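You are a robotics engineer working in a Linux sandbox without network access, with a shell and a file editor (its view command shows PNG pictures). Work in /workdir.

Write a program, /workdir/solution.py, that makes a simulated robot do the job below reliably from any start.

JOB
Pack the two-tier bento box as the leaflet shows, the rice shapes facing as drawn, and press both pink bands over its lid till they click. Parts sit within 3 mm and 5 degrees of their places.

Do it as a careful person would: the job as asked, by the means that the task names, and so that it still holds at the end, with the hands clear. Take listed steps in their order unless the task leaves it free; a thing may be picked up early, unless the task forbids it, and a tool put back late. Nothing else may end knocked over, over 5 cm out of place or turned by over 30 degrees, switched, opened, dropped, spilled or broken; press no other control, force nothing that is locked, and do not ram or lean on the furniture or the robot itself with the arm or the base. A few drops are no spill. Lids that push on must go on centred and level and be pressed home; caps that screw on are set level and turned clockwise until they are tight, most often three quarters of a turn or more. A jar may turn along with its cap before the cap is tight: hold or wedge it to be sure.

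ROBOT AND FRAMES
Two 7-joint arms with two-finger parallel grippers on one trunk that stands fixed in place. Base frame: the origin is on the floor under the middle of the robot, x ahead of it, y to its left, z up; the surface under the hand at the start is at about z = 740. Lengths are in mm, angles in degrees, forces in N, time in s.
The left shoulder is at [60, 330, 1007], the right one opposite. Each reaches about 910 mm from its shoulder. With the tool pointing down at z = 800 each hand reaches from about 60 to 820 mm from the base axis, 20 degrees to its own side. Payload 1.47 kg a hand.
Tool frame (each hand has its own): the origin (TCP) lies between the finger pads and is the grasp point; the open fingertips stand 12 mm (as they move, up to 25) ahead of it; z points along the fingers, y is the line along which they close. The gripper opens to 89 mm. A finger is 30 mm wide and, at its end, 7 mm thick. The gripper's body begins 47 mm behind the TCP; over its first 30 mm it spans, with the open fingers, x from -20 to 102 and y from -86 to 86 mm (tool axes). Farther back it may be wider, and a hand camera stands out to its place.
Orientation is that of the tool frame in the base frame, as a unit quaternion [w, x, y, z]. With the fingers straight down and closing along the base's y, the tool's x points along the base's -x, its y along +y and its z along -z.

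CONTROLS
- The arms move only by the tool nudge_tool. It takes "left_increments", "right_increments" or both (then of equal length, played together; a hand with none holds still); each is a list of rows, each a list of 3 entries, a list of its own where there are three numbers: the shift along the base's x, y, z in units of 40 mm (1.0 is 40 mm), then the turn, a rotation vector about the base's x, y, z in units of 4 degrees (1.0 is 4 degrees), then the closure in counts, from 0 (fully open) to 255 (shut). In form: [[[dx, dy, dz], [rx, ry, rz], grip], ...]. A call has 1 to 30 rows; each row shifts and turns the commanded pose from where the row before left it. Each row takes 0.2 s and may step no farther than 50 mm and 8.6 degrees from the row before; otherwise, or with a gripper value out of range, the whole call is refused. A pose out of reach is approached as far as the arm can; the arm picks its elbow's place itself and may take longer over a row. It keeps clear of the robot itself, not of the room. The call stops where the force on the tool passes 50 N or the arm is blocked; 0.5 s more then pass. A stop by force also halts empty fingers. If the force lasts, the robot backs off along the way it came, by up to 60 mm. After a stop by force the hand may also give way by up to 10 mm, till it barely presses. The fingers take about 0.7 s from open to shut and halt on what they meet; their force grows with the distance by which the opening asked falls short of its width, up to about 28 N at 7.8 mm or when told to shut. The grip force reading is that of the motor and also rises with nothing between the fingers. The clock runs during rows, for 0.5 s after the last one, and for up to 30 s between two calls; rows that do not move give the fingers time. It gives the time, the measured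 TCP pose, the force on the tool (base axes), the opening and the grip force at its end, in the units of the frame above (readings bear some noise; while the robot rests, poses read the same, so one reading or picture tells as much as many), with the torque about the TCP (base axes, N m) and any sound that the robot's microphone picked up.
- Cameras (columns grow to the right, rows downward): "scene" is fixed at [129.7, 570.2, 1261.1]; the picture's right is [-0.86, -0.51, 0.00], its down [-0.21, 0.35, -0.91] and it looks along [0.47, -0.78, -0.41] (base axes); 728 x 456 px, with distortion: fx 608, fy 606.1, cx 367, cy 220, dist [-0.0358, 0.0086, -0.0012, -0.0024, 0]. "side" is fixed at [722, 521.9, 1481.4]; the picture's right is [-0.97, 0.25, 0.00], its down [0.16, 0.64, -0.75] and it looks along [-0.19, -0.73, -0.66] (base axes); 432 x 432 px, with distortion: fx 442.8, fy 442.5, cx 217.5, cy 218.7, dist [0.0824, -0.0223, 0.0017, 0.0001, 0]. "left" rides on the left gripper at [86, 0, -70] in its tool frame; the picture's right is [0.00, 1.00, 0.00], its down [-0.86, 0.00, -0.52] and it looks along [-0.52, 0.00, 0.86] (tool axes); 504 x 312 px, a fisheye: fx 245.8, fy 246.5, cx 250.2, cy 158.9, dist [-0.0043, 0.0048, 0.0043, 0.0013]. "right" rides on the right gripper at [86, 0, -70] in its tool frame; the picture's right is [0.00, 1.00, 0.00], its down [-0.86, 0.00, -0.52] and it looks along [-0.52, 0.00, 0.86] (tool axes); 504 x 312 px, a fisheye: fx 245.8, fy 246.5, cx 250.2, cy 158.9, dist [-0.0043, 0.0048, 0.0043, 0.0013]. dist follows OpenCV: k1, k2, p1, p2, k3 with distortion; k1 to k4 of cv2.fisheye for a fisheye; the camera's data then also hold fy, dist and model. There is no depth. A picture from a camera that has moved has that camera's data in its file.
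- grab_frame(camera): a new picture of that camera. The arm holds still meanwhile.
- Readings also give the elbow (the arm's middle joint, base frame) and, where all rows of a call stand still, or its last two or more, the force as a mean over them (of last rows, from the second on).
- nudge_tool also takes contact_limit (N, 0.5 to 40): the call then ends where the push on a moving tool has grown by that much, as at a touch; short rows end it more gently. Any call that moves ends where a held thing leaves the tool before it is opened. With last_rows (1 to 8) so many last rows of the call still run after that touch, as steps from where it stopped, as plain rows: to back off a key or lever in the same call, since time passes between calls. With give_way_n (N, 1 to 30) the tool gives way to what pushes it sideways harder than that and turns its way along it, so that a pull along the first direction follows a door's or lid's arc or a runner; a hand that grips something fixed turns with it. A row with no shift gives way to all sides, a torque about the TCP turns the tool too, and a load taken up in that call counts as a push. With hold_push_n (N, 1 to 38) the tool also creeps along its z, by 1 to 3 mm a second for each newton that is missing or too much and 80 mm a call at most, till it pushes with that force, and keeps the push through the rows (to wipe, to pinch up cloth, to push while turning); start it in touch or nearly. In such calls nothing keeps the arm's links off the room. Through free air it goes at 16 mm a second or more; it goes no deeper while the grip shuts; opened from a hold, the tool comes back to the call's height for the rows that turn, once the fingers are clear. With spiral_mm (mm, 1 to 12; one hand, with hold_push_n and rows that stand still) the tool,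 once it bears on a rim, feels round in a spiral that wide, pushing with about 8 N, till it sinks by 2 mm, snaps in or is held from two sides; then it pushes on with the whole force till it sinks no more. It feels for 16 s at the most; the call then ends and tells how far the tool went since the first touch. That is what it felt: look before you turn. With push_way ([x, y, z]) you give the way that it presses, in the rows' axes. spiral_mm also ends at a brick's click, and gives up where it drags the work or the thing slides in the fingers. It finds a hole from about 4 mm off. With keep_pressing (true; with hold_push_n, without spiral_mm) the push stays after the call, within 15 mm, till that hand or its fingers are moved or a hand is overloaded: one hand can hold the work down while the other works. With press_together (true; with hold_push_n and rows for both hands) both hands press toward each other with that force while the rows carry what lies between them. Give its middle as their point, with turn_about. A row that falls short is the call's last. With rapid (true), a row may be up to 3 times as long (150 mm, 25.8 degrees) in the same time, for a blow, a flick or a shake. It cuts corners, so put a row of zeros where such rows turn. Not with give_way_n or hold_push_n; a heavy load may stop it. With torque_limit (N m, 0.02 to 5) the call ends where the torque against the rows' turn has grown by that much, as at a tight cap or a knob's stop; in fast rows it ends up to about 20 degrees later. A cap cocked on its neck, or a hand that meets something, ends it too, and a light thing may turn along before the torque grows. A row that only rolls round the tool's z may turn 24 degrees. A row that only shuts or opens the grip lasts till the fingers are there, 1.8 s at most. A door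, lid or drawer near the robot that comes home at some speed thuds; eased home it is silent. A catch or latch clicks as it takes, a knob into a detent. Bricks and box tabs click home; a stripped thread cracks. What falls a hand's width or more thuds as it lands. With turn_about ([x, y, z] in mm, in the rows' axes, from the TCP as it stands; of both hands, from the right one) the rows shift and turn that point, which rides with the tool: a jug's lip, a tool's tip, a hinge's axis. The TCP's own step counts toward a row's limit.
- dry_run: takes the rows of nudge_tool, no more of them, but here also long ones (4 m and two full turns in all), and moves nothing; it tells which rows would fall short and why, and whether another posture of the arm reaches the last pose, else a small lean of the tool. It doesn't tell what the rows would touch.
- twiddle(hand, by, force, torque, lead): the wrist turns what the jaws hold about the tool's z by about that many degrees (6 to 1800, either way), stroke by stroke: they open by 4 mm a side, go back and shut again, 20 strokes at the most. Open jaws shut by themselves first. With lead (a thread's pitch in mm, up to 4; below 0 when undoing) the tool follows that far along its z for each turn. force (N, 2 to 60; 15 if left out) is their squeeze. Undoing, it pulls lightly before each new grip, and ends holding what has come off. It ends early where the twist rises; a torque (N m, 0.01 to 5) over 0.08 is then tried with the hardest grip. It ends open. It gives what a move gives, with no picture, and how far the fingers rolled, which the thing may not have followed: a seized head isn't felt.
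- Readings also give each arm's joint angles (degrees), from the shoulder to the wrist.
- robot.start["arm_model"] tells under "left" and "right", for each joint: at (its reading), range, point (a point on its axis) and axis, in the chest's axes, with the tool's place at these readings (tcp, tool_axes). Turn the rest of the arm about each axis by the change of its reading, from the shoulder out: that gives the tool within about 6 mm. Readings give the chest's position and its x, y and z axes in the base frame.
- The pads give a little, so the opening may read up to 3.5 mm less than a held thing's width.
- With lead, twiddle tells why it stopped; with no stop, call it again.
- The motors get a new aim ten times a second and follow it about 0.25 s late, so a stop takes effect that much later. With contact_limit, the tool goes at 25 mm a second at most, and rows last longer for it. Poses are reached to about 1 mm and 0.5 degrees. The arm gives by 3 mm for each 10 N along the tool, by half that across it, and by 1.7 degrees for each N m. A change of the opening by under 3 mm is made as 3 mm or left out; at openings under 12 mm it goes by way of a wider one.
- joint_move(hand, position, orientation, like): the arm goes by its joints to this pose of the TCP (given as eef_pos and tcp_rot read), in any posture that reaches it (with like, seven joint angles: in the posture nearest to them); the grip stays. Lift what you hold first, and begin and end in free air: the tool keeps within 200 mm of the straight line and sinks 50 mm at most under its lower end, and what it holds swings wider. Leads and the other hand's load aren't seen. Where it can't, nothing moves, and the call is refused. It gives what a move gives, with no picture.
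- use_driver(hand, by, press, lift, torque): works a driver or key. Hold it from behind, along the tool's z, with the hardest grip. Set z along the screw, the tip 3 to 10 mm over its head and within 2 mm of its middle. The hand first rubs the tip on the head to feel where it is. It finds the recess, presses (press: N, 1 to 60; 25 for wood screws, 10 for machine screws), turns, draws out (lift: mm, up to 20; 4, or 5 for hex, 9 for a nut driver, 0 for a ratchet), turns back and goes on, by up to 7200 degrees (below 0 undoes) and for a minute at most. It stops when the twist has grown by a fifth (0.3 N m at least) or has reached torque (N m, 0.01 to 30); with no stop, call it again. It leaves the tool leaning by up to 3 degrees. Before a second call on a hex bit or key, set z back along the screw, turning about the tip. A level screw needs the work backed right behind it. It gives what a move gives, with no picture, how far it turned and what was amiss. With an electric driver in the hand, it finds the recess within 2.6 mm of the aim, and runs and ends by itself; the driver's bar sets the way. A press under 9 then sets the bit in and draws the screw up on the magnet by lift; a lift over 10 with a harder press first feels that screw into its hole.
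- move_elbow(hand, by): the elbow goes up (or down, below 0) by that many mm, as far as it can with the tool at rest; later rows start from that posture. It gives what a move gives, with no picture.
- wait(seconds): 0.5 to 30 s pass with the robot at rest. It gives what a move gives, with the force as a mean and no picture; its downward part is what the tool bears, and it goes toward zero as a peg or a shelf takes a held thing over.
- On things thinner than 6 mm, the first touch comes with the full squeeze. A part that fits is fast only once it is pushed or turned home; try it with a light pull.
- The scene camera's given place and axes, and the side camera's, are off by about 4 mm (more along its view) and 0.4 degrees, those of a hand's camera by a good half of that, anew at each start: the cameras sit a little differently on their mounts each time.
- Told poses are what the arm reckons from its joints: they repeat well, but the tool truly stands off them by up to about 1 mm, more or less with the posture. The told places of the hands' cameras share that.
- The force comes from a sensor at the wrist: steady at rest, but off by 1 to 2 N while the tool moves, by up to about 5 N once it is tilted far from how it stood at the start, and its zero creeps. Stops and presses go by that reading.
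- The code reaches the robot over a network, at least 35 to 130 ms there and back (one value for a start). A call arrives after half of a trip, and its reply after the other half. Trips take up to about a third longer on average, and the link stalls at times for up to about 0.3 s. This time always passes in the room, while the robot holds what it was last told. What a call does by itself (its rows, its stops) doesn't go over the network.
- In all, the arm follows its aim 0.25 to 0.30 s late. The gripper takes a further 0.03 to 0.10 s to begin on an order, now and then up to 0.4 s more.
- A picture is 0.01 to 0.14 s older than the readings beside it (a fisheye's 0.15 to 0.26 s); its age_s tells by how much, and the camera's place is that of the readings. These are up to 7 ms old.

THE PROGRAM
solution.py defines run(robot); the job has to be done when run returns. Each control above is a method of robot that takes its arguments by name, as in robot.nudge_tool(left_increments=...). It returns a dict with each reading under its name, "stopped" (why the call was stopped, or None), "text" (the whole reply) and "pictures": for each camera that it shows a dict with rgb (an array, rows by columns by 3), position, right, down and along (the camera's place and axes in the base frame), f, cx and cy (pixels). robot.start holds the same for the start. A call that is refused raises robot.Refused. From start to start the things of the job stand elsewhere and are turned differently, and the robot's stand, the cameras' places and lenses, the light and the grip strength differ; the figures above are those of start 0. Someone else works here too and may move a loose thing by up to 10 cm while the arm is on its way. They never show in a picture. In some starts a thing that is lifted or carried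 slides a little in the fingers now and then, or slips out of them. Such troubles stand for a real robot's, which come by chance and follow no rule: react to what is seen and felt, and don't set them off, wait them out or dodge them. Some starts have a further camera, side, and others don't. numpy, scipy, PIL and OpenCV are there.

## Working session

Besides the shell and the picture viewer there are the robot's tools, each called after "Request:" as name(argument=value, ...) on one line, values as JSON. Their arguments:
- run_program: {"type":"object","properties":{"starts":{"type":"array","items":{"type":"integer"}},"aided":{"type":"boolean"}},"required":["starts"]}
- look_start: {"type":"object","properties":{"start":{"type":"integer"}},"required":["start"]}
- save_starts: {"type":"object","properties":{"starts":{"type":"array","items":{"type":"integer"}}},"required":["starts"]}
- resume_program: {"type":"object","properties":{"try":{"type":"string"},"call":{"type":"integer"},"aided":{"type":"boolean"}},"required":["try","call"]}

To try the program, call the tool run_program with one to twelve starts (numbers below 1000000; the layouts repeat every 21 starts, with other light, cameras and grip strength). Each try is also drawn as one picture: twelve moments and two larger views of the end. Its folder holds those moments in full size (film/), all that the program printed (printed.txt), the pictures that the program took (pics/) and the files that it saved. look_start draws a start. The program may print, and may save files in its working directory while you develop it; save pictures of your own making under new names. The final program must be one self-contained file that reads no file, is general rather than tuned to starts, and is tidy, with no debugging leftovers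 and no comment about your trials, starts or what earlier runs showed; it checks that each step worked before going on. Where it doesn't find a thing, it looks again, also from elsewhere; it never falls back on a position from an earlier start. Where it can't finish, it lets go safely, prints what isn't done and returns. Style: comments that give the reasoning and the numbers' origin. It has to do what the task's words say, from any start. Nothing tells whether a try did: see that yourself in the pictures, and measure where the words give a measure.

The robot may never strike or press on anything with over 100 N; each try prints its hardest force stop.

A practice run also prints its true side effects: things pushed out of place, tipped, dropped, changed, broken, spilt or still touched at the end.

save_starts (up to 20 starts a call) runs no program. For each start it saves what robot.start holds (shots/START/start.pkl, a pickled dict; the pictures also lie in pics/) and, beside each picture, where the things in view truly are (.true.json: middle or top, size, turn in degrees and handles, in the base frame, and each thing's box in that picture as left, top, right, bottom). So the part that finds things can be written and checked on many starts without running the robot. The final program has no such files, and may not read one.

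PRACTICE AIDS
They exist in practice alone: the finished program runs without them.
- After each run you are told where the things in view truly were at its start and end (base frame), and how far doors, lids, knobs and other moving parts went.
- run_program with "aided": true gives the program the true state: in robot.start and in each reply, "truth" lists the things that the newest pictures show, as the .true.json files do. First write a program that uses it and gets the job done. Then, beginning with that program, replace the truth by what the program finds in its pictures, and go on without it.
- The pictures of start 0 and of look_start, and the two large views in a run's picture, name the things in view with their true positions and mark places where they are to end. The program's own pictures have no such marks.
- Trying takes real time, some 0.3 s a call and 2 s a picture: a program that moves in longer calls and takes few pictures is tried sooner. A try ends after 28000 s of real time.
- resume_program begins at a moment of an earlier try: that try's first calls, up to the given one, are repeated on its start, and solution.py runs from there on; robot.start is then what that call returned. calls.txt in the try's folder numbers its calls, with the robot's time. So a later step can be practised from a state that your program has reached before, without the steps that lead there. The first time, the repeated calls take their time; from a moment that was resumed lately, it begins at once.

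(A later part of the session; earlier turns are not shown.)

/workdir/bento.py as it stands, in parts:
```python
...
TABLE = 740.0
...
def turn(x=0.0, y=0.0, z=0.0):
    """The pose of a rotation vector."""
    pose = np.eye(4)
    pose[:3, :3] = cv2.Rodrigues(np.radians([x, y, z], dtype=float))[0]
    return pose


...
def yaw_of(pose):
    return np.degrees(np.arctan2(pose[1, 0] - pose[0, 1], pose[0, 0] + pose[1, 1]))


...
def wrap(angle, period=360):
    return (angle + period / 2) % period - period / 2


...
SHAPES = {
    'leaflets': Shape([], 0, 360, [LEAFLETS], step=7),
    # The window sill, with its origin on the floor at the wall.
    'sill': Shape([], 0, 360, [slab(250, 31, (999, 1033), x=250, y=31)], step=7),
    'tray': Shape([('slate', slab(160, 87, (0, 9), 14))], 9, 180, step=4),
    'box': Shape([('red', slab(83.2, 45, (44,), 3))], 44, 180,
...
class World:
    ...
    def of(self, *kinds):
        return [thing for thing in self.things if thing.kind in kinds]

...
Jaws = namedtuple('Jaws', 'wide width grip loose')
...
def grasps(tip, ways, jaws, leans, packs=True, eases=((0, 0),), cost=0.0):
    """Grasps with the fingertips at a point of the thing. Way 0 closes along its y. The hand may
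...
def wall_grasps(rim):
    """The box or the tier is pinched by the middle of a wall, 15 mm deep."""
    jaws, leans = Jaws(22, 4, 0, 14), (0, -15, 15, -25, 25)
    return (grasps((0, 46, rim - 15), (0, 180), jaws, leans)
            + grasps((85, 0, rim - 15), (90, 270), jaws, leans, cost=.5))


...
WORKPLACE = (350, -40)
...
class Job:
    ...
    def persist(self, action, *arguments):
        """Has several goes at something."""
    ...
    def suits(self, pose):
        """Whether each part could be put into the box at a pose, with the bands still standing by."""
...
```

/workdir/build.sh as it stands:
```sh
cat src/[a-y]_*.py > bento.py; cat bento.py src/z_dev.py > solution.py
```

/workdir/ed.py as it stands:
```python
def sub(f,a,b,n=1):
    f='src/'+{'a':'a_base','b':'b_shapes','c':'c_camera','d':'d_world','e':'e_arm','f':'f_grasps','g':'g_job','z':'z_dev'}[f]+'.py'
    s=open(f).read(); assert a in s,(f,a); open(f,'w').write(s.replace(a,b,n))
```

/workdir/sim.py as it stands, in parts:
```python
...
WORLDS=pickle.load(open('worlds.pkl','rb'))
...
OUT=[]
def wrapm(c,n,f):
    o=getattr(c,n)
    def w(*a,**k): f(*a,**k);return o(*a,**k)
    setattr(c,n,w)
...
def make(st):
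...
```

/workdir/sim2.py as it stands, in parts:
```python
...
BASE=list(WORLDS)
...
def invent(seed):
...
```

View /workdir/runs/062_start112/film.png

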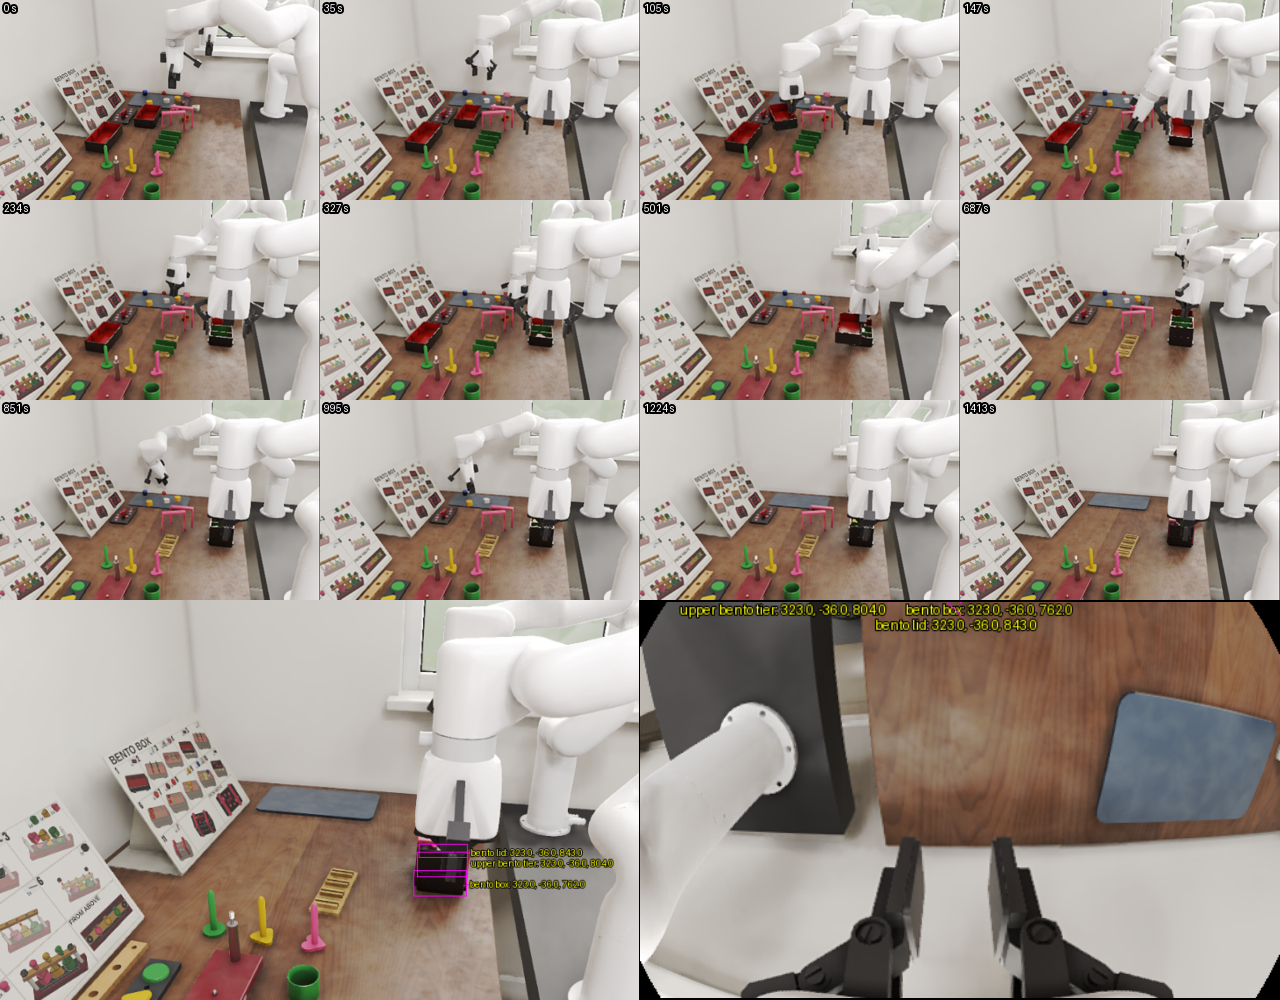

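```bash
cd /workdir && export OMP_NUM_THREADS=1 && grep -n "symmetries" src/*.py | cut -c1-140; cat > p44.py <<'E'
from ed import sub
sub('b','''# A divider is also the same upside down.
''','''# The box has a front, though it looks the same from behind. A divider is also the same upside down.
SHAPES['box'].symmetries = [np.eye(4)]
''')
sub('f','''def wall_grasps(rim):
    """The box or the tier is pinched by the middle of a wall, 15 mm deep."""
    jaws, leans = Jaws(22, 4, 0, 14), (0, -15, 15, -25, 25)
    return (grasps((0, 46, rim - 15), (0, 180), jaws, leans)
            + grasps((85, 0, rim - 15), (90, 270), jaws, leans, cost=.5))
''','''def wall_grasps(rim, side=1):
    """The box or the tier is pinched by the middle of a wall, 15 mm deep."""
    jaws, leans = Jaws(22, 4, 0, 14), (0, -15, 15, -25, 25)
    return (grasps((0, 46 * side, rim - 15), (0, 180), jaws, leans)
            + grasps((85 * side, 0, rim - 15), (90, 270), jaws, leans, cost=.5))
''')
sub('f',"'box': wall_grasps(45),","'box': wall_grasps(45) + wall_grasps(45, -1),")
sub('g',"holders = {'box': pose @ turn(z=180 * (yaw_of(pose) > 0))}","holders = {'box': pose}")
sub('g','''            stands = [(pose, cost if self.suits(pose) else cost + 30)
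                      for pose, cost in self.stands(box, WORKPLACE, (-90, 90))]
''','''            box.pose = facing(box.pose)
            stands = [(pose, cost if self.suits(pose) else cost + 30)
                      for pose, cost in self.stands(box, WORKPLACE, [-90])]
''')
sub('g','''        # The leaflet's front is the side that faces the robot.
        box.pose = box.pose @ turn(z=180 * (yaw_of(box.pose) > 0))
        self.stack = [box]
''','''        box.pose, self.stack = facing(box.pose), [box]
''')
sub('g','''class Job:
''','''def facing(pose):
    """The box's pose with that side as the leaflet's front which faces the robot. If the box
    stands end on, to within 20 degrees, its left side is taken."""
    return pose if abs(wrap(yaw_of(pose) + 110)) < 90 else pose @ turn(z=180)


class Job:
''')
E
python p44.py; sh build.sh; cat > t47.py <<'E'
from sim2 import *
H=[]
wrapm(Hand,"swing",lambda h,j,t:h.load and H.append((t@h.held)[2,3]-TABLE))
def go(s):
    if s>=21: WORLDS[0]=invent(s)
    else: WORLDS[0]=BASE[0]
    OUT.clear();H.clear();R,j=make(s if s<21 else 0);box,=j.world.of('box');y0=yaw_of(facing(box.pose))
    try: j.persist(j.bring_box)
    except Setback: OUT.append('FAIL')
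    if s<21 or len(OUT)>1 or R.notes: return f'{s} y{y0:.0f} {box.pose[:2,3]} {" ".join(OUT)[:200]} h{max(H,default=0):.0f} {R.notes or ""}'
if __name__=='__main__':
    from multiprocessing import Pool
    with Pool(2) as p: print(' | '.join(filter(None,p.map(go,range(140),1))))
E
timeout 570 python t47.py
```

```text
src/b_shapes.py:67:        self.symmetries = [turn(z=yaw) for yaw in range(0, 360, repeat or 15)]
src/b_shapes.py:109:SHAPES['divider'].symmetries += [shift(z=33) @ turn(x=180), shift(z=33) @ turn(y=180)]
src/d_world.py:241:        ways = itertools.product([np.eye(4), *shape.sides, OVER], shape.symmetries)
src/f_grasps.py:225:        helds = [inverse(symmetry @ grasp.pose) for symmetry in thing.shape.symmetries]
0 y-89 [340. -40.] *BOXR0/0 h91  | 1 y-90 [320. -40.] *BOXR0/0 h158  | 2 y-88 [340. -40.] *BOXR0/0 h76  | 3 y-88 [340. -40.] *BOXR0/0 h76  | 4 y-90 [340. -40.] *BOXR0/0 h150  | 5 y-90 [320. -60.] *BOXR0/0 h75  | 6 y-92 [340. -40.] *BOXR0/0 h148  | 7 y-91 [320. -40.] *BOXR0/0 h85  | 8 y-90 [300. -40.] *BOXR0/0 h129  | 9 y-90 [300.  22.] *BOXR0/0 h122  | 10 y-89 [340. -20.] *BOXR0/0 h125  | 11 y-90 [320. -48.] *BOXR0/0 h119  | 12 y-180 [340. -40.] *BOXR0/0 h67  | 13 y-90 [340. -38.] *BOXR0/0 h149  | 14 y-90 [340. -38.] *BOXR0/0 h75  | 15 y-94 [300. -48.] *BOXR0/0 h130  | 16 y-91 [340. -18.] *BOXR0/0 h75  | 17 y-88 [340. -20.] *BOXR0/0 h125  | 18 y-90 [340. -38.] *BOXR0/0 h148  | 19 y-90 [300. 102.] *BOXR0/0 h125  | 20 y-90 [340. -38.] *BOXR0/0 h149 
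```

```bash
cd /workdir && grep -n "== lid\|RESULT lid\|locate lid" runs/062_start112/log.txt runs/062_start118/log.txt | cut -c1-70; ls runs/004_start0/pics 2>/dev/null | head -30 | tr '\n' ' '; ls v | head -50 | tr '\n' ' '
```

```text
runs/062_start112/log.txt:293:1228s c865 p120 == lid (0, 0, 45)
runs/062_start112/log.txt:294:1244s c876 p122  locate lid 804.3,-126.9
runs/062_start112/log.txt:305:1297s c910 p125   RESULT lid [0. 0.] 0.0
runs/062_start118/log.txt:275:1144s c825 p115 == lid (0, 0, 45)
runs/062_start118/log.txt:276:1161s c836 p117  locate lid 800.7,-124.4
runs/062_start118/log.txt:287:1214s c870 p120   RESULT lid [0. 0.] 0.0
a.png b.png c.png l0.png l1.png m0.png m1.png m2.png 
```

```bash
cd /workdir && ls && wc -l src/*.py && cat build.sh
```

```text
a1
a1.py
a2
b1.py
b2.py
b3.py
b4.py
b5.py
b6.py
balls.pkl
bento.py
bento_old.py
bg.py
bic.pkl
bic.py
bic2.pkl
bic2.py
bicf.pkl
bs.py
bs2.py
build.sh
cal.py
cam.py
cb.py
cols.pkl
det.py
diag.py
dims.py
dr.py
ds.py
dv.py
e1.py
e10.py
e11.py
e12.py
e13.py
e14.py
e15.py
e16.py
e17.py
e18.py
e2.py
e3.py
e4.py
e5.py
e6.py
e7.py
e8.py
e9.py
ed.py
f.sh
fcal.pkl
fcal.py
fcal2.py
g.sh
leaf.py
lf1.py
lf2.py
lg.sh
lq.py
lv.sh
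mk.sh
mkres.py
mm.py
mont.py
off.py
p1.py
p10.py
p11.py
p12.py
p13.py
p14.py
p15.py
p16.py
p17.py
p18.py
p19.py
p2.py
p20.py
p21.py
p22.py
p23.py
p24.py
p25.py
p26.py
p27.py
p28.py
p29.py
p3.py
p30.py
p31.py
p32.py
p33.py
p34.py
p35.py
p36.py
p37.py
p38.py
p39.py
p4.py
p40.py
p41.py
p42.py
p43.py
p44.py
p5.py
p6.py
p7.py
p8.py
p9.py
pics
rdiag.py
rim.py
rim2.py
runs
rv.py
s1.txt
s2.txt
shots
sim.py
sim2.py
sl.py
sm.py
solution.py
solution_keep.py
src
src_031
src_036
src_037
src_039
src_041
src_046
src_053
src_056
src_060
src_061
st.py
start0
t.py
t1.py
t10.py
t11.py
t12.py
t13.py
t14.py
t15.py
t16.py
t17.py
t18.py
t19.py
t2.py
t20.py
t21.py
t22.py
t23.py
t24.py
t25.py
t26.py
t27.py
t28.py
t29.py
t3.py
t30.npy
t30.py
t31.py
t32.py
t33.py
t34.py
t35.py
t36.py
t37.py
t38.py
t39.py
t4.py
t40.py
t41.py
t42.py
t43.py
t44.py
t45.py
t46.py
t47.py
t5.py
t6.py
t7.py
t8.py
t9.py
tr.py
v
worlds.pkl
x1.py
xlib.py
    93 src/a_base.py
   178 src/b_shapes.py
   390 src/c_camera.py
   341 src/d_world.py
   423 src/e_arm.py
   236 src/f_grasps.py
   723 src/g_job.py
   122 src/z_dev.py
  2506 total
cat src/[a-y]_*.py > bento.py; cat bento.py src/z_dev.py > solution.py
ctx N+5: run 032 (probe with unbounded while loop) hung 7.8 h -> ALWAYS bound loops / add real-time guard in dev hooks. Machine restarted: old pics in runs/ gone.
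runs 033/034: joint_move never refuses empty-handed (but near q6~-13 may land 45deg from like); LOADED it refuses load tilt >~60deg per move or passing wrist singularity (q6=-13,|q5|=90). Dividers lean 18deg in rack. 
ctx N+10: p26 (upside-down pot), p27 (forearm vs things)
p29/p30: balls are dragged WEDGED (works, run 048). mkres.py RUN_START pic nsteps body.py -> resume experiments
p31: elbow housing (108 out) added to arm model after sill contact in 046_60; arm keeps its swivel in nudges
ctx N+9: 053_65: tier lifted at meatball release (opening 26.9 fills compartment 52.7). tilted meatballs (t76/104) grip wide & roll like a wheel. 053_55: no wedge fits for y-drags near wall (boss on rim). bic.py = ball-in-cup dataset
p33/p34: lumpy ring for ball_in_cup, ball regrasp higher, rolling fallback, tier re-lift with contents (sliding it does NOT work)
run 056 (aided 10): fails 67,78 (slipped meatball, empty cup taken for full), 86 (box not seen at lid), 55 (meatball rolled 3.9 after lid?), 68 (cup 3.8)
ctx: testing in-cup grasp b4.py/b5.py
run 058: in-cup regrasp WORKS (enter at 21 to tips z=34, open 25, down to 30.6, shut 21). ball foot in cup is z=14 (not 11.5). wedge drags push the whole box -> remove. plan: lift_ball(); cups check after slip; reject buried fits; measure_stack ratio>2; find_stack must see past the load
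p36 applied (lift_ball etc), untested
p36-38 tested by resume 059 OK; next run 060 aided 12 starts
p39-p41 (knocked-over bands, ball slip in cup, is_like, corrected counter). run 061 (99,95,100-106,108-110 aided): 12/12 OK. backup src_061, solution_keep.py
```

```bash
cd /workdir && cat src/g_job.py
```

```text
# -------------------------------------------------------------------------------------- the job

# Pictures are aimed 10 degrees above the optical axis, where the fingers hide nothing.
SIGHT = turn(y=-21)[:3, 2]
# Points all over the part of the table that the hands reach.
SURVEY = {'left': [(430, 40), (520, 170), (740, 120), (650, -20)],
          'right': [(400, -420), (400, -180), (500, -330), (620, -200), (820, -230), (720, -330), (830, -440),
                    (620, -440)]}
# Both arms reach here from all sides, and the kit stands farther out.
WORKPLACE = (350, -40)
# Food that has to be gripped anew is stood about this far from the box.
ASIDE = (60, -200)
# A fit with less merit than this is not believed.
SURE = .16
# Parts may be 3 mm and 5 degrees off; measuring them takes up to 1 mm and 1.3 degrees of that.
ALLOWED, WANTED = np.array([3, 5]), np.array([2, 3.7])


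def facing(pose):
    """The box's pose with that side as the leaflet's front which faces the robot. If the box
    stands end on, to within 20 degrees, its left side is taken."""
    return pose if abs(wrap(yaw_of(pose) + 110)) < 90 else pose @ turn(z=180)


class Job:
    def __init__(self, robot):
        self.world = World()
        self.hands = [Hand(side, robot, self.world) for side in ('left', 'right')]
        self.hands[0].other, self.hands[1].other = self.hands[::-1]
        self.hand = self.hands[1]
        # The box and all that is in it or on it.
        self.stack = []
        # The part that each step has packed.
        self.done = {}
        self.errors = {}
        # The carry that was begun last.
        self.plan = Carry(self.hand, None, Jaws(OPEN, 0, 0, 0))

    # ------------------------------------------------------------------------------- looking

    def use(self, hand):
        """One hand works while the other rests."""
        hand.other.park()
        self.hand = hand

    def hand_costs(self):
        return [(hand, float(hand is not self.hand)) for hand in self.hands]

    def face(self, point, reach, slant=0, earlier=(), hands=None):
        """Brings a camera to see a point from some distance and slant, and from another side
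        than the earlier pictures did; if from straight above, then turned another way."""
        for reach in reach + np.array([0, 35, 80, 150]):
            options, found = [], []
            for (hand, cost), yaw, lean in itertools.product(hands or self.hand_costs(), range(0, 360, 30),
                                                             (-30, -10, 5, 21, 50)):
                tool = turn(z=yaw) @ turn(y=lean) @ DOWN
                sight = tool[:3, :3] @ SIGHT
                cost += abs(angle_between(sight, -UP) - slant) / 12 + 4 * hidden(
                    point[None], point - reach * sight, self.world.between(point))[0]
                for picture in earlier:
                    apart = (sight, point - picture.eye) if slant else (tool[:3, 1], picture.tool[:3, 1])
                    cost += max((50 if slant else 90) - angle_between(*apart), 0) / 8
                options.append((cost, hand, shift(*point - reach * sight) @ tool @ shift(*-MOUNT[:3, 3])))
            for cost, hand, tool in sorted(options, key=lambda option: option[0]):
                if found and cost > min(option[0] for option in found):
                    break
                posture = hand.gap(tool) >= MARGIN and hand.posture(tool)
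                if posture:
                    found.append((cost + posture[1], hand, tool))
            for _, hand, tool in sorted(found, key=lambda option: option[0])[:3]:
                self.use(hand)
                if hand.route(tool):
                    return hand.travel(tool)
        raise Setback('no camera gets there')

    def picture_of(self, *view):
        self.face(*view)
        return self.hand.look()

    def pictures_of(self, count, point, reach, slant=0, earlier=(), hands=None):
        """The earlier pictures and so many new ones."""
        pictures = list(earlier)
        for _ in range(count):
            pictures.append(self.picture_of(point, reach, slant, pictures, hands))
        return pictures

    def survey(self):
        """Finds the room's bounds and every part of the kit."""
        world, right, pictures = self.world, self.hands[1], []
        world.reset()
        right.go(shift(y=max(-300 - right.tool[1, 3], 0)) @ right.aim)
        right.settle()
        for hand in self.hands:
            frames = []
            for x, y in SURVEY[hand.side]:
                self.face(np.array([x, y, TABLE]), 300, 15, hands=[(hand, 0)])
                frames.append(hand.frame())
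            hand.mount, hand.white = find_mount(frames), find_white(frames)
            pictures += [Picture(frame, hand.mount, hand.white) for frame in frames]
        world.find_wall(pictures)
        world.find_leaflets(pictures)
        for kinds in KIT:
            found = world.search(kinds, pictures)
            if len(found) < len(kinds):
                pictures += self.sweep()
                found = world.search(kinds, pictures)
            if len(found) < len(kinds) and kinds != ['tray']:
                raise Setback(f'a part is missing ({" or ".join(set(kinds))})')
            world.things += found
            world.mark_left()
        world.add_rack(pictures)
        world.find_left(pictures)
        world.floor = TABLE

    def sweep(self):
        """New pictures of the whole table, from elsewhere."""
        return [self.picture_of(np.array([x + 30, y, TABLE]), 270, 30) for aims in SURVEY.values() for x, y in aims]

    def leads(self, thing):
        """Lists of poses at which a thing may be: round each place where it may have left the
        hand or been moved from, and at last anywhere on the table."""
        for x, y in [pose[:2, 3] for pose in thing.traces[:2] + [thing.pose]]:
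            pictures = self.pictures_of(3, np.array([x, y, TABLE]), 300, 15)
            yield self.world.search_again(thing, pictures, (x, y), 150)
        yield self.world.search_again(thing, self.sweep(), thing.pose[:2, 3], 1000)

    def examine(self, thing, pose):
        """The best fit for a thing about a pose, and the close pictures that it was made from."""
        was, thing.pose, near = thing.pose, pose, []
        try:
            # What does not plainly stand is also looked at from lower down.
            for slant in (25, 42):
                near = self.pictures_of(2, thing.middle, 150 + thing.shape.radius, slant, near)
                result = max(self.world.explain(thing, near, *thing.middle[:2], yaw_of(pose)),
                             self.world.refine(thing, pose, near), key=credit)
                if result.merit < .5 * SURE or result.merit > 1.5 * SURE and tilt_of(result.pose) < 50:
                    break
        finally:
            thing.pose = was
        return result, near

    def locate(self, thing):
        """Measures a loose thing from near by. A long part that was moved lengthwise still fits
        about half as well as at the survey, so then the surroundings are searched for a better
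        fit, as they are after a grasp has failed. A band or a divider may have been knocked over."""
        was, missing, fallen = thing.pose, thing.missing, thing.fallen
        leads, good = self.leads(thing), max(.6 * thing.score, .8 * SURE)
        result, near = (Fit(None), []) if missing else self.examine(thing, was)
        doubt = bool(thing.tried) or result.merit < good and thing.kind not in FOOD
        if result.merit < good and thing.kind in ('band', 'divider'):
            thing.fallen = True
        while doubt or result.merit < .8 * SURE:
            poses, doubt = next(leads, None), False
            if poses is None:
                raise Setback(f'the {thing.kind} is not to be seen')
            for pose in poses:
                result, near = max((result, near), self.examine(thing, pose), key=lambda found: found[0].merit)
                if result.merit > good:
                    break
        thing.steady = bool(thing.pictures) and distance(was, result.pose) < 3
        thing.pose, thing.pictures, thing.missing, thing.traces = result.pose, near, False, []
        thing.fallen = fallen or bool(tilt_of(thing.pose) > 50)
        if thing.fallen and thing.kind in SLICES and self.is_reversed(thing, was):
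            thing.pose = thing.pose @ thing.shape.upside_down
        self.world.mark_left()
        # The bands topple easily when something falls near to them.
        for other in self.loose():
            if missing and other is not thing and other.kind == 'band' and distance(other.pose, was) < 150:
                self.locate(other)

    def is_reversed(self, thing, was):
        """Whether what was fitted as a slice's top is its foot. One that lies is taken to point as
        it was laid. A top has a dot or a spiral, which gives rings of over 2, while a plain foot
        gives about 1. A heart's foot only shows two thirds of the top's roughness, so it is compared
        with the other heart, through the same camera."""
        if tilt_of(thing.pose) > 50:
            return thing.pose[:3, 2] @ was[:3, 2] < 0

        def rate(measure, which, count):
            top, hands = which.pose @ shift(z=which.shape.height), list(zip(self.hands, (20, 0)))
            return np.mean([measure(picture, top) for picture in self.pictures_of(count, top[:3, 3], 115, hands=hands)])

        if thing.kind != 'heart':
            return rate(rings, thing, 1) < 1.5
        twin, = (other for other in self.world.of('heart') if other is not thing)
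        return rate(roughness, thing, 3) < .8 * rate(roughness, twin, 3)

    def measure_stack(self, holder, picture):
        """Fits the holder in a picture, and all that is packed goes with it. Returns whether it
        was where it had been. Moved lengthwise it would still fit in part, most of all if by just
        one compartment. Where its ends hardly show, it has to fit twice as well as that."""
        result, *rivals = (fit(holder, holder.pose @ shift(x), [picture], self.world.things, STANDING, WIDE, picture)
                           for x in (0, -56.6, 56.6))
        needed = max(rival.support for rival in rivals) * (1 if result.all_round else 2)
        found = result.merit > .7 * SURE and result.support > needed
        motion = (result.pose if found else self.find_stack(holder)) @ inverse(holder.pose)
        for thing in self.stack:
            thing.pose = motion @ thing.pose
        holder.unseated |= not found
        return found

    def find_stack(self, holder):
        """Looks down from higher up and from three sides, keeping whatever the hand holds as it
        hangs. A load may hide all but the top of the picture, so that is aimed at the box."""
        hand, pictures = self.hand, []
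        x, y = holder.pose[:2, 3]
        in_view = MOUNT[:3, 3] + 270 * turn(y=-10)[:3, 2]
        upright = turn(*rotation_between(np.eye(4), hand.tool)) @ shift(*-in_view)
        for yaw in (0, 90, -90, 180, 45, -45, 135, -135):
            tool = shift(x, y, holder.skin[2][2]) @ turn(z=yaw) @ upright
            if len(pictures) < 3 and tool[0, 3] > x - 60 and hand.route(tool):
                hand.travel(tool)
                pictures.append(hand.look())
        loose = [thing for thing in self.world.things if thing not in self.stack and thing is not hand.load]
        grid = cells((x - 210, x + 210), (y - 210, y + 210))
        red = section(grid, holder.pose[2, 3] + holder.shape.section, pictures, lambda p: p.share('red'), loose)
        # Whoever moved the box is taken not to have turned it round.
        starts = [shift(x, y, holder.pose[2, 3]) @ turn(z=wrap(yaw - yaw_of(holder.pose), 180) + yaw_of(holder.pose))
                  for _, x, y, yaw in spots(holder.shape, grid, *red, 3)]
        best = max((fit(holder, start, pictures, loose, STANDING, (12, 9, 6, 4, 2, 2)) for start in starts),
                   key=lambda result: result.merit, default=Fit(None))
        if best.merit < .5 * SURE:
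            raise Setback('the box is not to be seen')
        return best.pose

    # ------------------------------------------------------------------------------ carrying

    def loose(self):
        return [thing for thing in self.world.of(*GRASPS) if thing not in self.stack]

    def take(self, plan):
        hand, thing, jaws, world = plan.hand, plan.thing, plan.jaws, self.world
        thing.tried.append(plan)
        self.use(hand)
        hand.set_jaws(jaws.wide)
        tool = thing.pose @ inverse(plan.held)
        hand.travel(backed_off(tool, HOVER), then=tool)
        picture = hand.look()
        freedom = FREE if 5 < tilt_of(thing.pose) < 50 else NEARLY_STANDING
        result = fit(thing, thing.pose, thing.pictures + [picture], world.things, freedom, anchor=picture)
        here = fit(thing, result.pose, [picture], world.things, STANDING, (3, 2), picture)
        seen = max(here.edges, here.merit) > .14 and (here.all_round or thing.kind not in ('box', 'tier', 'lid'))
        if not (seen and distance(here.pose, thing.pose) < 9 or thing.steady):
            raise Setback(f'the {thing.kind} has moved')
        thing.pose, thing.pictures, self.plan, plan.origin = result.pose, [], plan, result.pose
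        tool = thing.pose @ inverse(plan.held)
        hand.go(backed_off(tool, 25))
        if 0 < jaws.wide - jaws.width < 3:
            # With so little to spare, one finger comes down first, 3 mm outside, and pushes the
            # thing on by 2 mm. All the play is then left for the other finger.
            first_tip, pushed = carry(tool, np.array([0, jaws.wide / 2, 12])), shift(*-3 * tool[:2, 1])
            rocked = shift(z=.5) @ about(first_tip, turn(*5 * np.cross(UP, tool[:3, 1]))) @ tool
            hand.go(inverse(pushed) @ shift(z=10) @ rocked)
            hand.move(inverse(pushed) @ rocked, 3, contact_limit=4)
            hand.move(pushed @ rocked, 2, contact_limit=6)
            thing.pose, tool = pushed @ thing.pose, pushed @ tool
        # In a tight place the fingers may brush something on the last millimetres.
        hand.move(tool, 5, contact_limit=5)
        if distance(hand.tool, tool) > 2.5:
            raise Setback(f'something is in the way at the {thing.kind}')
        hand.grasp(thing, jaws, plan.held)
        hand.go(shift(z=10) @ hand.aim, 5)
        hand.go(shift(z=HOVER - 10) @ hand.aim)
        if hand.gap(hand.tool) < 3:
            self.recover()
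        self.check_load()
        thing.tried = []

    def check_load(self):
        """A part that slips out over its place is taken to have fallen into it, until it is inspected.
        A ball may roll into a cup from farther off. A slice is always searched for, since it may have
        turned over."""
        thing = self.hand.load
        if thing and self.hand.lost_load():
            step = next((step for step, cup in CUP_OF.items() if step.kind == thing.kind and cup in self.done),
                        self.plan.step)
< truncated lines 279-439 >
...range(5):
            self.locate(thing)
            upright, off = tilt_of(thing.pose) < 5, inverse(self.place_of(step)) @ thing.pose
            # What has fallen near to its place only has to be slid there.
            if (upright and thing.kind in FOOD and (np.abs(off[:3, 3]) < (15, 20, 3)).all()
                    and abs(wrap(yaw_of(off), thing.shape.repeat or 1)) < WANTED[1] - 1):
                self.note_packed(step, thing)
                thing.pose = thing.pose @ off
                return None
            direct = thing.kind not in FOOD or (upright and len(thing.tried) < 2)
            if direct and (plan := plan_carry(self.hand_costs(), thing, goals, True)):
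                plan.step, plan.release = step, inverse(holder.pose) @ plan.goal
                return self.take(plan)
            if upright and thing.kind not in FOOD and self.make_room(thing, goals, True):
                continue
            stands = self.stands(thing, aside)
            if not (self.set_aside(thing, stands, goals) or self.make_room(thing, stands, False)):
                # Food that fell against a wall of the holder is slid to where the fingers fit.
                x, y, _ = carry(inverse(holder.pose), thing.middle)
                if thing.kind not in FOOD or abs(x) > 83 or abs(y) > 44:
                    break
                own = abs(x - step.place[0]) < 28
                self.drag(thing, holder.pose @ shift(57 * round(x / 57), .5 * own * step.place[1]))
        thing.passed_over += 1
        raise Setback(f'no hand can take the {step.kind}')

    def vantage(self, holder, over):
        """The pose near to one over the holder from which the holder is measured best."""
        hand, best = self.hand, (np.inf, over)
        load = Thing(hand.load.kind, hand.load.pose)
        for x, y, z in itertools.product((0, -35, -70, 35), (0, -50, 50), (0, 30)):
            tool = shift(*(turn(z=yaw_of(over @ DOWN)) @ DOWN)[:3, :3] @ (x, y, -z)) @ over
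            load.pose = tool @ hand.held
            view = View(hand.lens, tool, hand.opening, hand.mount)
            cost = uncertainty(holder, view, self.stack + [load]) + max(FRONT - load.middle[0], 0) / 100
            # A ball is best held over its own cup.
            cost += np.linalg.norm((x, y, z)) / (80 if load.kind in BALLS else 250)
            if cost < best[0] and hand.gap(tool) >= MARGIN and hand.posture(tool):
                best = cost, tool
        return best[1]

    def insert(self, step, holder):
        hand, thing, release, food = self.hand, self.hand.load, self.plan.release, step.kind in FOOD
        rise = max(part.skin[2][2] for part in self.stack) + 18 - (holder.pose @ release)[2, 3]
        for _ in range(3):
            hand.travel(self.vantage(holder, shift(z=rise) @ holder.pose @ release @ inverse(hand.held)))
            if self.measure_stack(holder, hand.look()):
                break
        self.check_load()
        tool = holder.pose @ release @ inverse(hand.held)
        self.plan.offers += 1
        # With a ball the fingers fill the compartment. They pass the rim 8 mm before the divider's
        # top, so coming in at a slant gives them more room at both.
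        aside = holder.pose[:2, 0] * 4 * (step.kind in BALLS)
        hand.go(shift(*aside, rise) @ tool)
        hand.go(shift(*aside, rise - 12) @ tool, 6)
        # Hard parts are pressed lightly onto their seats. Food may touch down a little early.
        stopped = hand.move(shift(z=-3 * (not food)) @ tool, 4, contact_limit=4 if food else 5)
        self.check_load()
        # A part may have slid down by some 6 mm in the jaws, and the tier and the lid stand as much
        # too high if they miss their seat. Which it was is felt later.
        high = hand.tool[2, 3] - tool[2, 3]
        if 'left the tool' in (stopped or '') or high > (9 if food else 14):
            raise Setback(f'the {step.kind} does not go in')
        thing.unseated |= not hand.press() if step.kind == 'band' else high > 2.5 and not food
        self.note_packed(step, thing)
        self.let_go()

    def place_of(self, step):
        return self.world.of(step.holder)[0].pose @ shift(*step.place)

    def note_packed(self, step, thing):
        thing.pose, self.done[step] = self.place_of(step), thing
        self.stack.append(thing)
        self.world.of(step.holder)[0].contents[step] = thing
        if step.kind == 'cup':
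            thing.shape = PACKED_CUP

    def unpack(self, step, holder):
        thing = self.done.pop(step)
        self.stack.remove(thing)
        thing.shape = SHAPES[thing.kind]
        del holder.contents[step]

    def point_at(self, thing, spot, touches=TOUCHES):
        """Brings the fingertips of a hand over a spot on a thing. Returns the hand and its pose on it."""
        def cost(option):
            (hand, more), touch = option
            return more + touch.cost + difficulty(hand, spot @ touch.pose, *touch.jaws[:2], thing, 1)

        best = (hand, _), touch = min(itertools.product(self.hand_costs(), touches), key=cost)
        if cost(best) == np.inf:
            raise Setback(f'the fingertips have no room on the {thing.kind}')
        tool = spot @ touch.pose
        self.use(hand)
        hand.set_jaws(touch.jaws.width)
        hand.travel(shift(z=HOVER) @ tool, then=tool)
        return hand, tool

    def press_home(self, thing):
        """Feels whether a part is down on its seat. A band is pressed on till it clicks."""
        for point in FEEL[thing.kind]:
            hand, tool = self.point_at(thing, thing.pose @ shift(*point))
            hand.move(shift(z=-3) @ tool, 4, contact_limit=4)
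            thing.unseated = hand.tool[2, 3] - tool[2, 3] > 3 or thing.kind == 'band' and not hand.press()
            hand.go(shift(z=HOVER) @ tool)
            if thing.unseated:
                break
        return not thing.unseated

    def inspect(self, step, holder, pictures=()):
        """Measures a packed part and its holder in the same picture, so that the arm's error drops
        out. Returns how far it is from its place in mm and degrees, or None if it is not there.
        Glare may mislead, so a part counts as misplaced only on the median of three pictures."""
        thing, pictures, offs = self.done[step], list(pictures), []
        # The tier and the lid hide what they stand on, and cannot sit aside on it.
        covers = step.kind in ('tier', 'lid')
        for i in range(3):
            if i == len(pictures):
                top = carry(thing.pose, thing.shape.height * UP)
                pictures.append(self.picture_of(top, 125 + thing.shape.radius, 0, pictures))
            picture = pictures[i]
            if self.measure_stack(thing if covers else holder, picture) and covers:
                return np.zeros(2)
            if step.kind in BALLS:
                pose = self.find_ball(thing, picture)
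            else:
                result = fit(thing, thing.pose, [picture], self.stack, STANDING, WIDE, picture)
                pose = result.pose if result.merit > (1.2 if thing.fallen else .6) * SURE else None
            if pose is not None:
                off = inverse(self.place_of(step)) @ pose
                # A band's legs leave it no play across the box.
                offs.append((*off[:2, 3] * (1, step.kind != 'band'), wrap(yaw_of(off), thing.shape.repeat or 1e-6)))
                x, y, yaw = np.median(offs, 0)
                error = np.array([np.hypot(x, y), abs(yaw)])
                thing.pose, thing.pictures = self.place_of(step) @ shift(x, y) @ turn(z=yaw), pictures
                if (error < WANTED * (1 if len(offs) > 1 else .7)).all():
                    break
        return error if offs else None

    def find_ball(self, thing, picture):
        """The pose of a ball in whichever cup it lies, or None. In falling it may have pushed that."""
        cups = [self.done[cup] for step, cup in CUP_OF.items() if self.done.get(step, thing) is thing]
        for cup in sorted(cups, key=lambda cup: distance(cup.pose, thing.pose)):
            there = fit(cup, cup.pose, [picture], self.stack, STANDING, (13, *WIDE), picture).pose
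            if (pose := ball_in_cup(thing, there, picture)) is not None:
                cup.pose = there
                return pose
        return None

    def drag(self, thing, goal):
        """Slides food with the fingertips on its top. Food and arm give by 0.8 mm a newton
        together, so 2.5 mm deep is a push of 3 N. Into a cup the fingertips fit with 1.5 mm of play."""
        way = (carry(goal, thing.shape.middle) - thing.middle) * (1, 1, 0)
        depth, play = (4.5, 1.5) if thing.kind == 'cup' and tilt_of(thing.pose) < 50 else (2.5, 0)
        hand, tool = self.point_at(thing, shift(*thing.middle[:2], thing.skin[2][2] - depth) @ turn(z=yaw_of(goal)))
        hand.go(shift(z=8) @ tool)
        # After a stop the hand gives way till it barely presses.
        if hand.move(tool, 2, contact_limit=4):
            hand.move(shift(z=-1) @ hand.aim, 1)
        hand.move(shift(*way + play * unit(way)) @ hand.aim, 1, contact_limit=5)
        hand.go(shift(z=10) @ hand.aim, 3)
        hand.go(shift(z=HOVER) @ hand.aim)
        hand.set_jaws(OPEN)
        thing.pose, thing.pictures = shift(*way[:2]) @ thing.pose, []

    def lift_ball(self, step, holder, again):
        """Takes a ball out of a cup, to pack it again or else to set it aside. The fingers fill the
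        compartment from side to side, so they only open to 25 mm once their bosses are past the
        divider's top, and they bring the ball to the middle as they shut."""
        thing = self.done[step]
        middle = shift(step.place[0], (inverse(holder.pose) @ thing.pose)[1, 3], step.place[2])
        hand, tool = self.point_at(thing, holder.pose @ middle, DIPS)
        held, jaws = inverse(tool) @ holder.pose @ middle, GRASPS[step.kind][0].jaws._replace(wide=25)
        if not self.measure_stack(holder, hand.look()):
            raise Setback('the box has moved')
        tool = holder.pose @ middle @ inverse(held)
        hand.go(shift(*holder.pose[:2, 0] * 4, 42) @ tool)
        hand.move(shift(z=3.3) @ tool, 4, contact_limit=4)
        hand.shut(jaws.wide)
        hand.move(tool, 2, contact_limit=4)
        if hand.tool[2, 3] - tool[2, 3] > 2.2:
            hand.go(shift(z=HOVER) @ tool, 10)
            self.drag(thing, holder.pose @ middle)
            raise Setback(f'the {step.kind} was under a finger')
        hand.grasp(thing, jaws, held)
        self.unpack(step, holder)
        plan = self.plan = Carry(hand, thing, jaws, held)
        plan.origin = plan.goal = self.stand_for_load(holder.middle[:2] + ASIDE, thing.pose)
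        if again:
            plan.step, plan.release = step, releases(step)[0]
        hand.go(shift(z=HOVER) @ hand.aim, 5)

    def prepare(self, step, holder):
        """Sees to what a step's part goes into. A cup can only be set right while it is empty."""
        self.resume_carry()
        if self.hand.load and self.plan.step != step:
            self.pack(self.plan.step)
        if not self.hand.load:
            if step.holder == 'tier' and step.kind != 'lid' and (holder.unseated or TIER not in self.done):
                self.pack(TIER)
            if step in CUP_OF and step not in self.done:
                self.pack(CUP_OF[step])

    def pack(self, step):
        """Sees to it that a step's part is in its place."""
        (holder,), cup = self.world.of(step.holder), CUP_OF.get(step)
        for _ in range(5):
            self.prepare(step, holder)
            if step not in self.done and not self.hand.load:
                self.fetch(step, holder)
            if step not in self.done:
                self.insert(step, holder)
            thing, error = self.done[step], self.inspect(step, holder)
            errors = {step: error}
            if cup and error is not None and (cup_error := self.inspect(cup, holder, thing.pictures)) is not None:
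                errors[cup] = cup_error
            # Less is asked of a ball, which may end up farther off for being lifted out, and
            # of a part that has often been corrected in vain.
            wanted = WANTED * ((1.2 if cup else 1) + (thing.corrected / 10) ** 2)
            near = error is not None and (list(errors.values()) < wanted).all()
            clicked = step.kind == 'band' and self.plan.hand.clicked
            if clicked or near and (not thing.unseated or self.press_home(thing)):
                self.errors.update(errors)
                return
            if error is None:
                self.unpack(step, holder)
                thing.missing = thing.fallen = True
                break
            thing.corrected += 1
            if cup:
                self.lift_ball(step, holder, (errors.get(cup, 0) < WANTED).all())
            elif step.kind in FOOD and error[1] < WANTED[1]:
                self.drag(thing, self.place_of(step))
            else:
                self.unpack(step, holder)
                self.fetch(step, holder)
        raise Setback(f'the {step.kind} is not in its place')

    def pack_all(self):
        for i, step in enumerate(STEPS):
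            # The fingers may have pushed earlier parts or lifted the tier, so all are seen to before
            # they are covered.
            if step.kind == 'lid':
                self.done[TIER].unseated = True
            if step.kind in ('tier', 'lid'):
                for earlier in STEPS[:i - 1]:
                    if earlier.holder == step.holder and earlier.kind in FOOD and earlier not in CUP_OF.values():
                        self.persist(self.pack, earlier)
            self.persist(self.pack, step)

    def finish(self):
        """Stands back whatever is still held and takes both hands away."""
        if self.hand.load:
            self.put_down(self.plan.origin)
        for hand in self.hand, self.hand.other:
            hand.park()

    def report(self):
        missing = [step.kind for step in STEPS if step not in self.done]
        doubtful = [step.kind for step in self.done
                    if self.errors.get(step) is None or (self.errors[step] > ALLOWED).any()]
        if missing:
            print(f'Not packed: {", ".join(missing)}.')
        if doubtful:
            print(f'Packed, but perhaps not within 3 mm and 5 degrees: {", ".join(doubtful)}.')
        if not missing and not doubtful:
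            off, turned = np.max(list(self.errors.values()), 0)
            print(f'Packed, and both bands clicked. No part measures over {off:.1f} mm or {turned:.1f} degrees off.')


def run(robot):
    job = Job(robot)
    try:
        job.persist(job.survey)
        job.persist(job.bring_box)
        job.pack_all()
    except Setback as setback:
        print(f'Giving up: {setback}.')
    finally:
        try:
            job.persist(job.finish)
        except Setback as setback:
            print(f'The hands are not clear: {setback}.')
        job.report()
```

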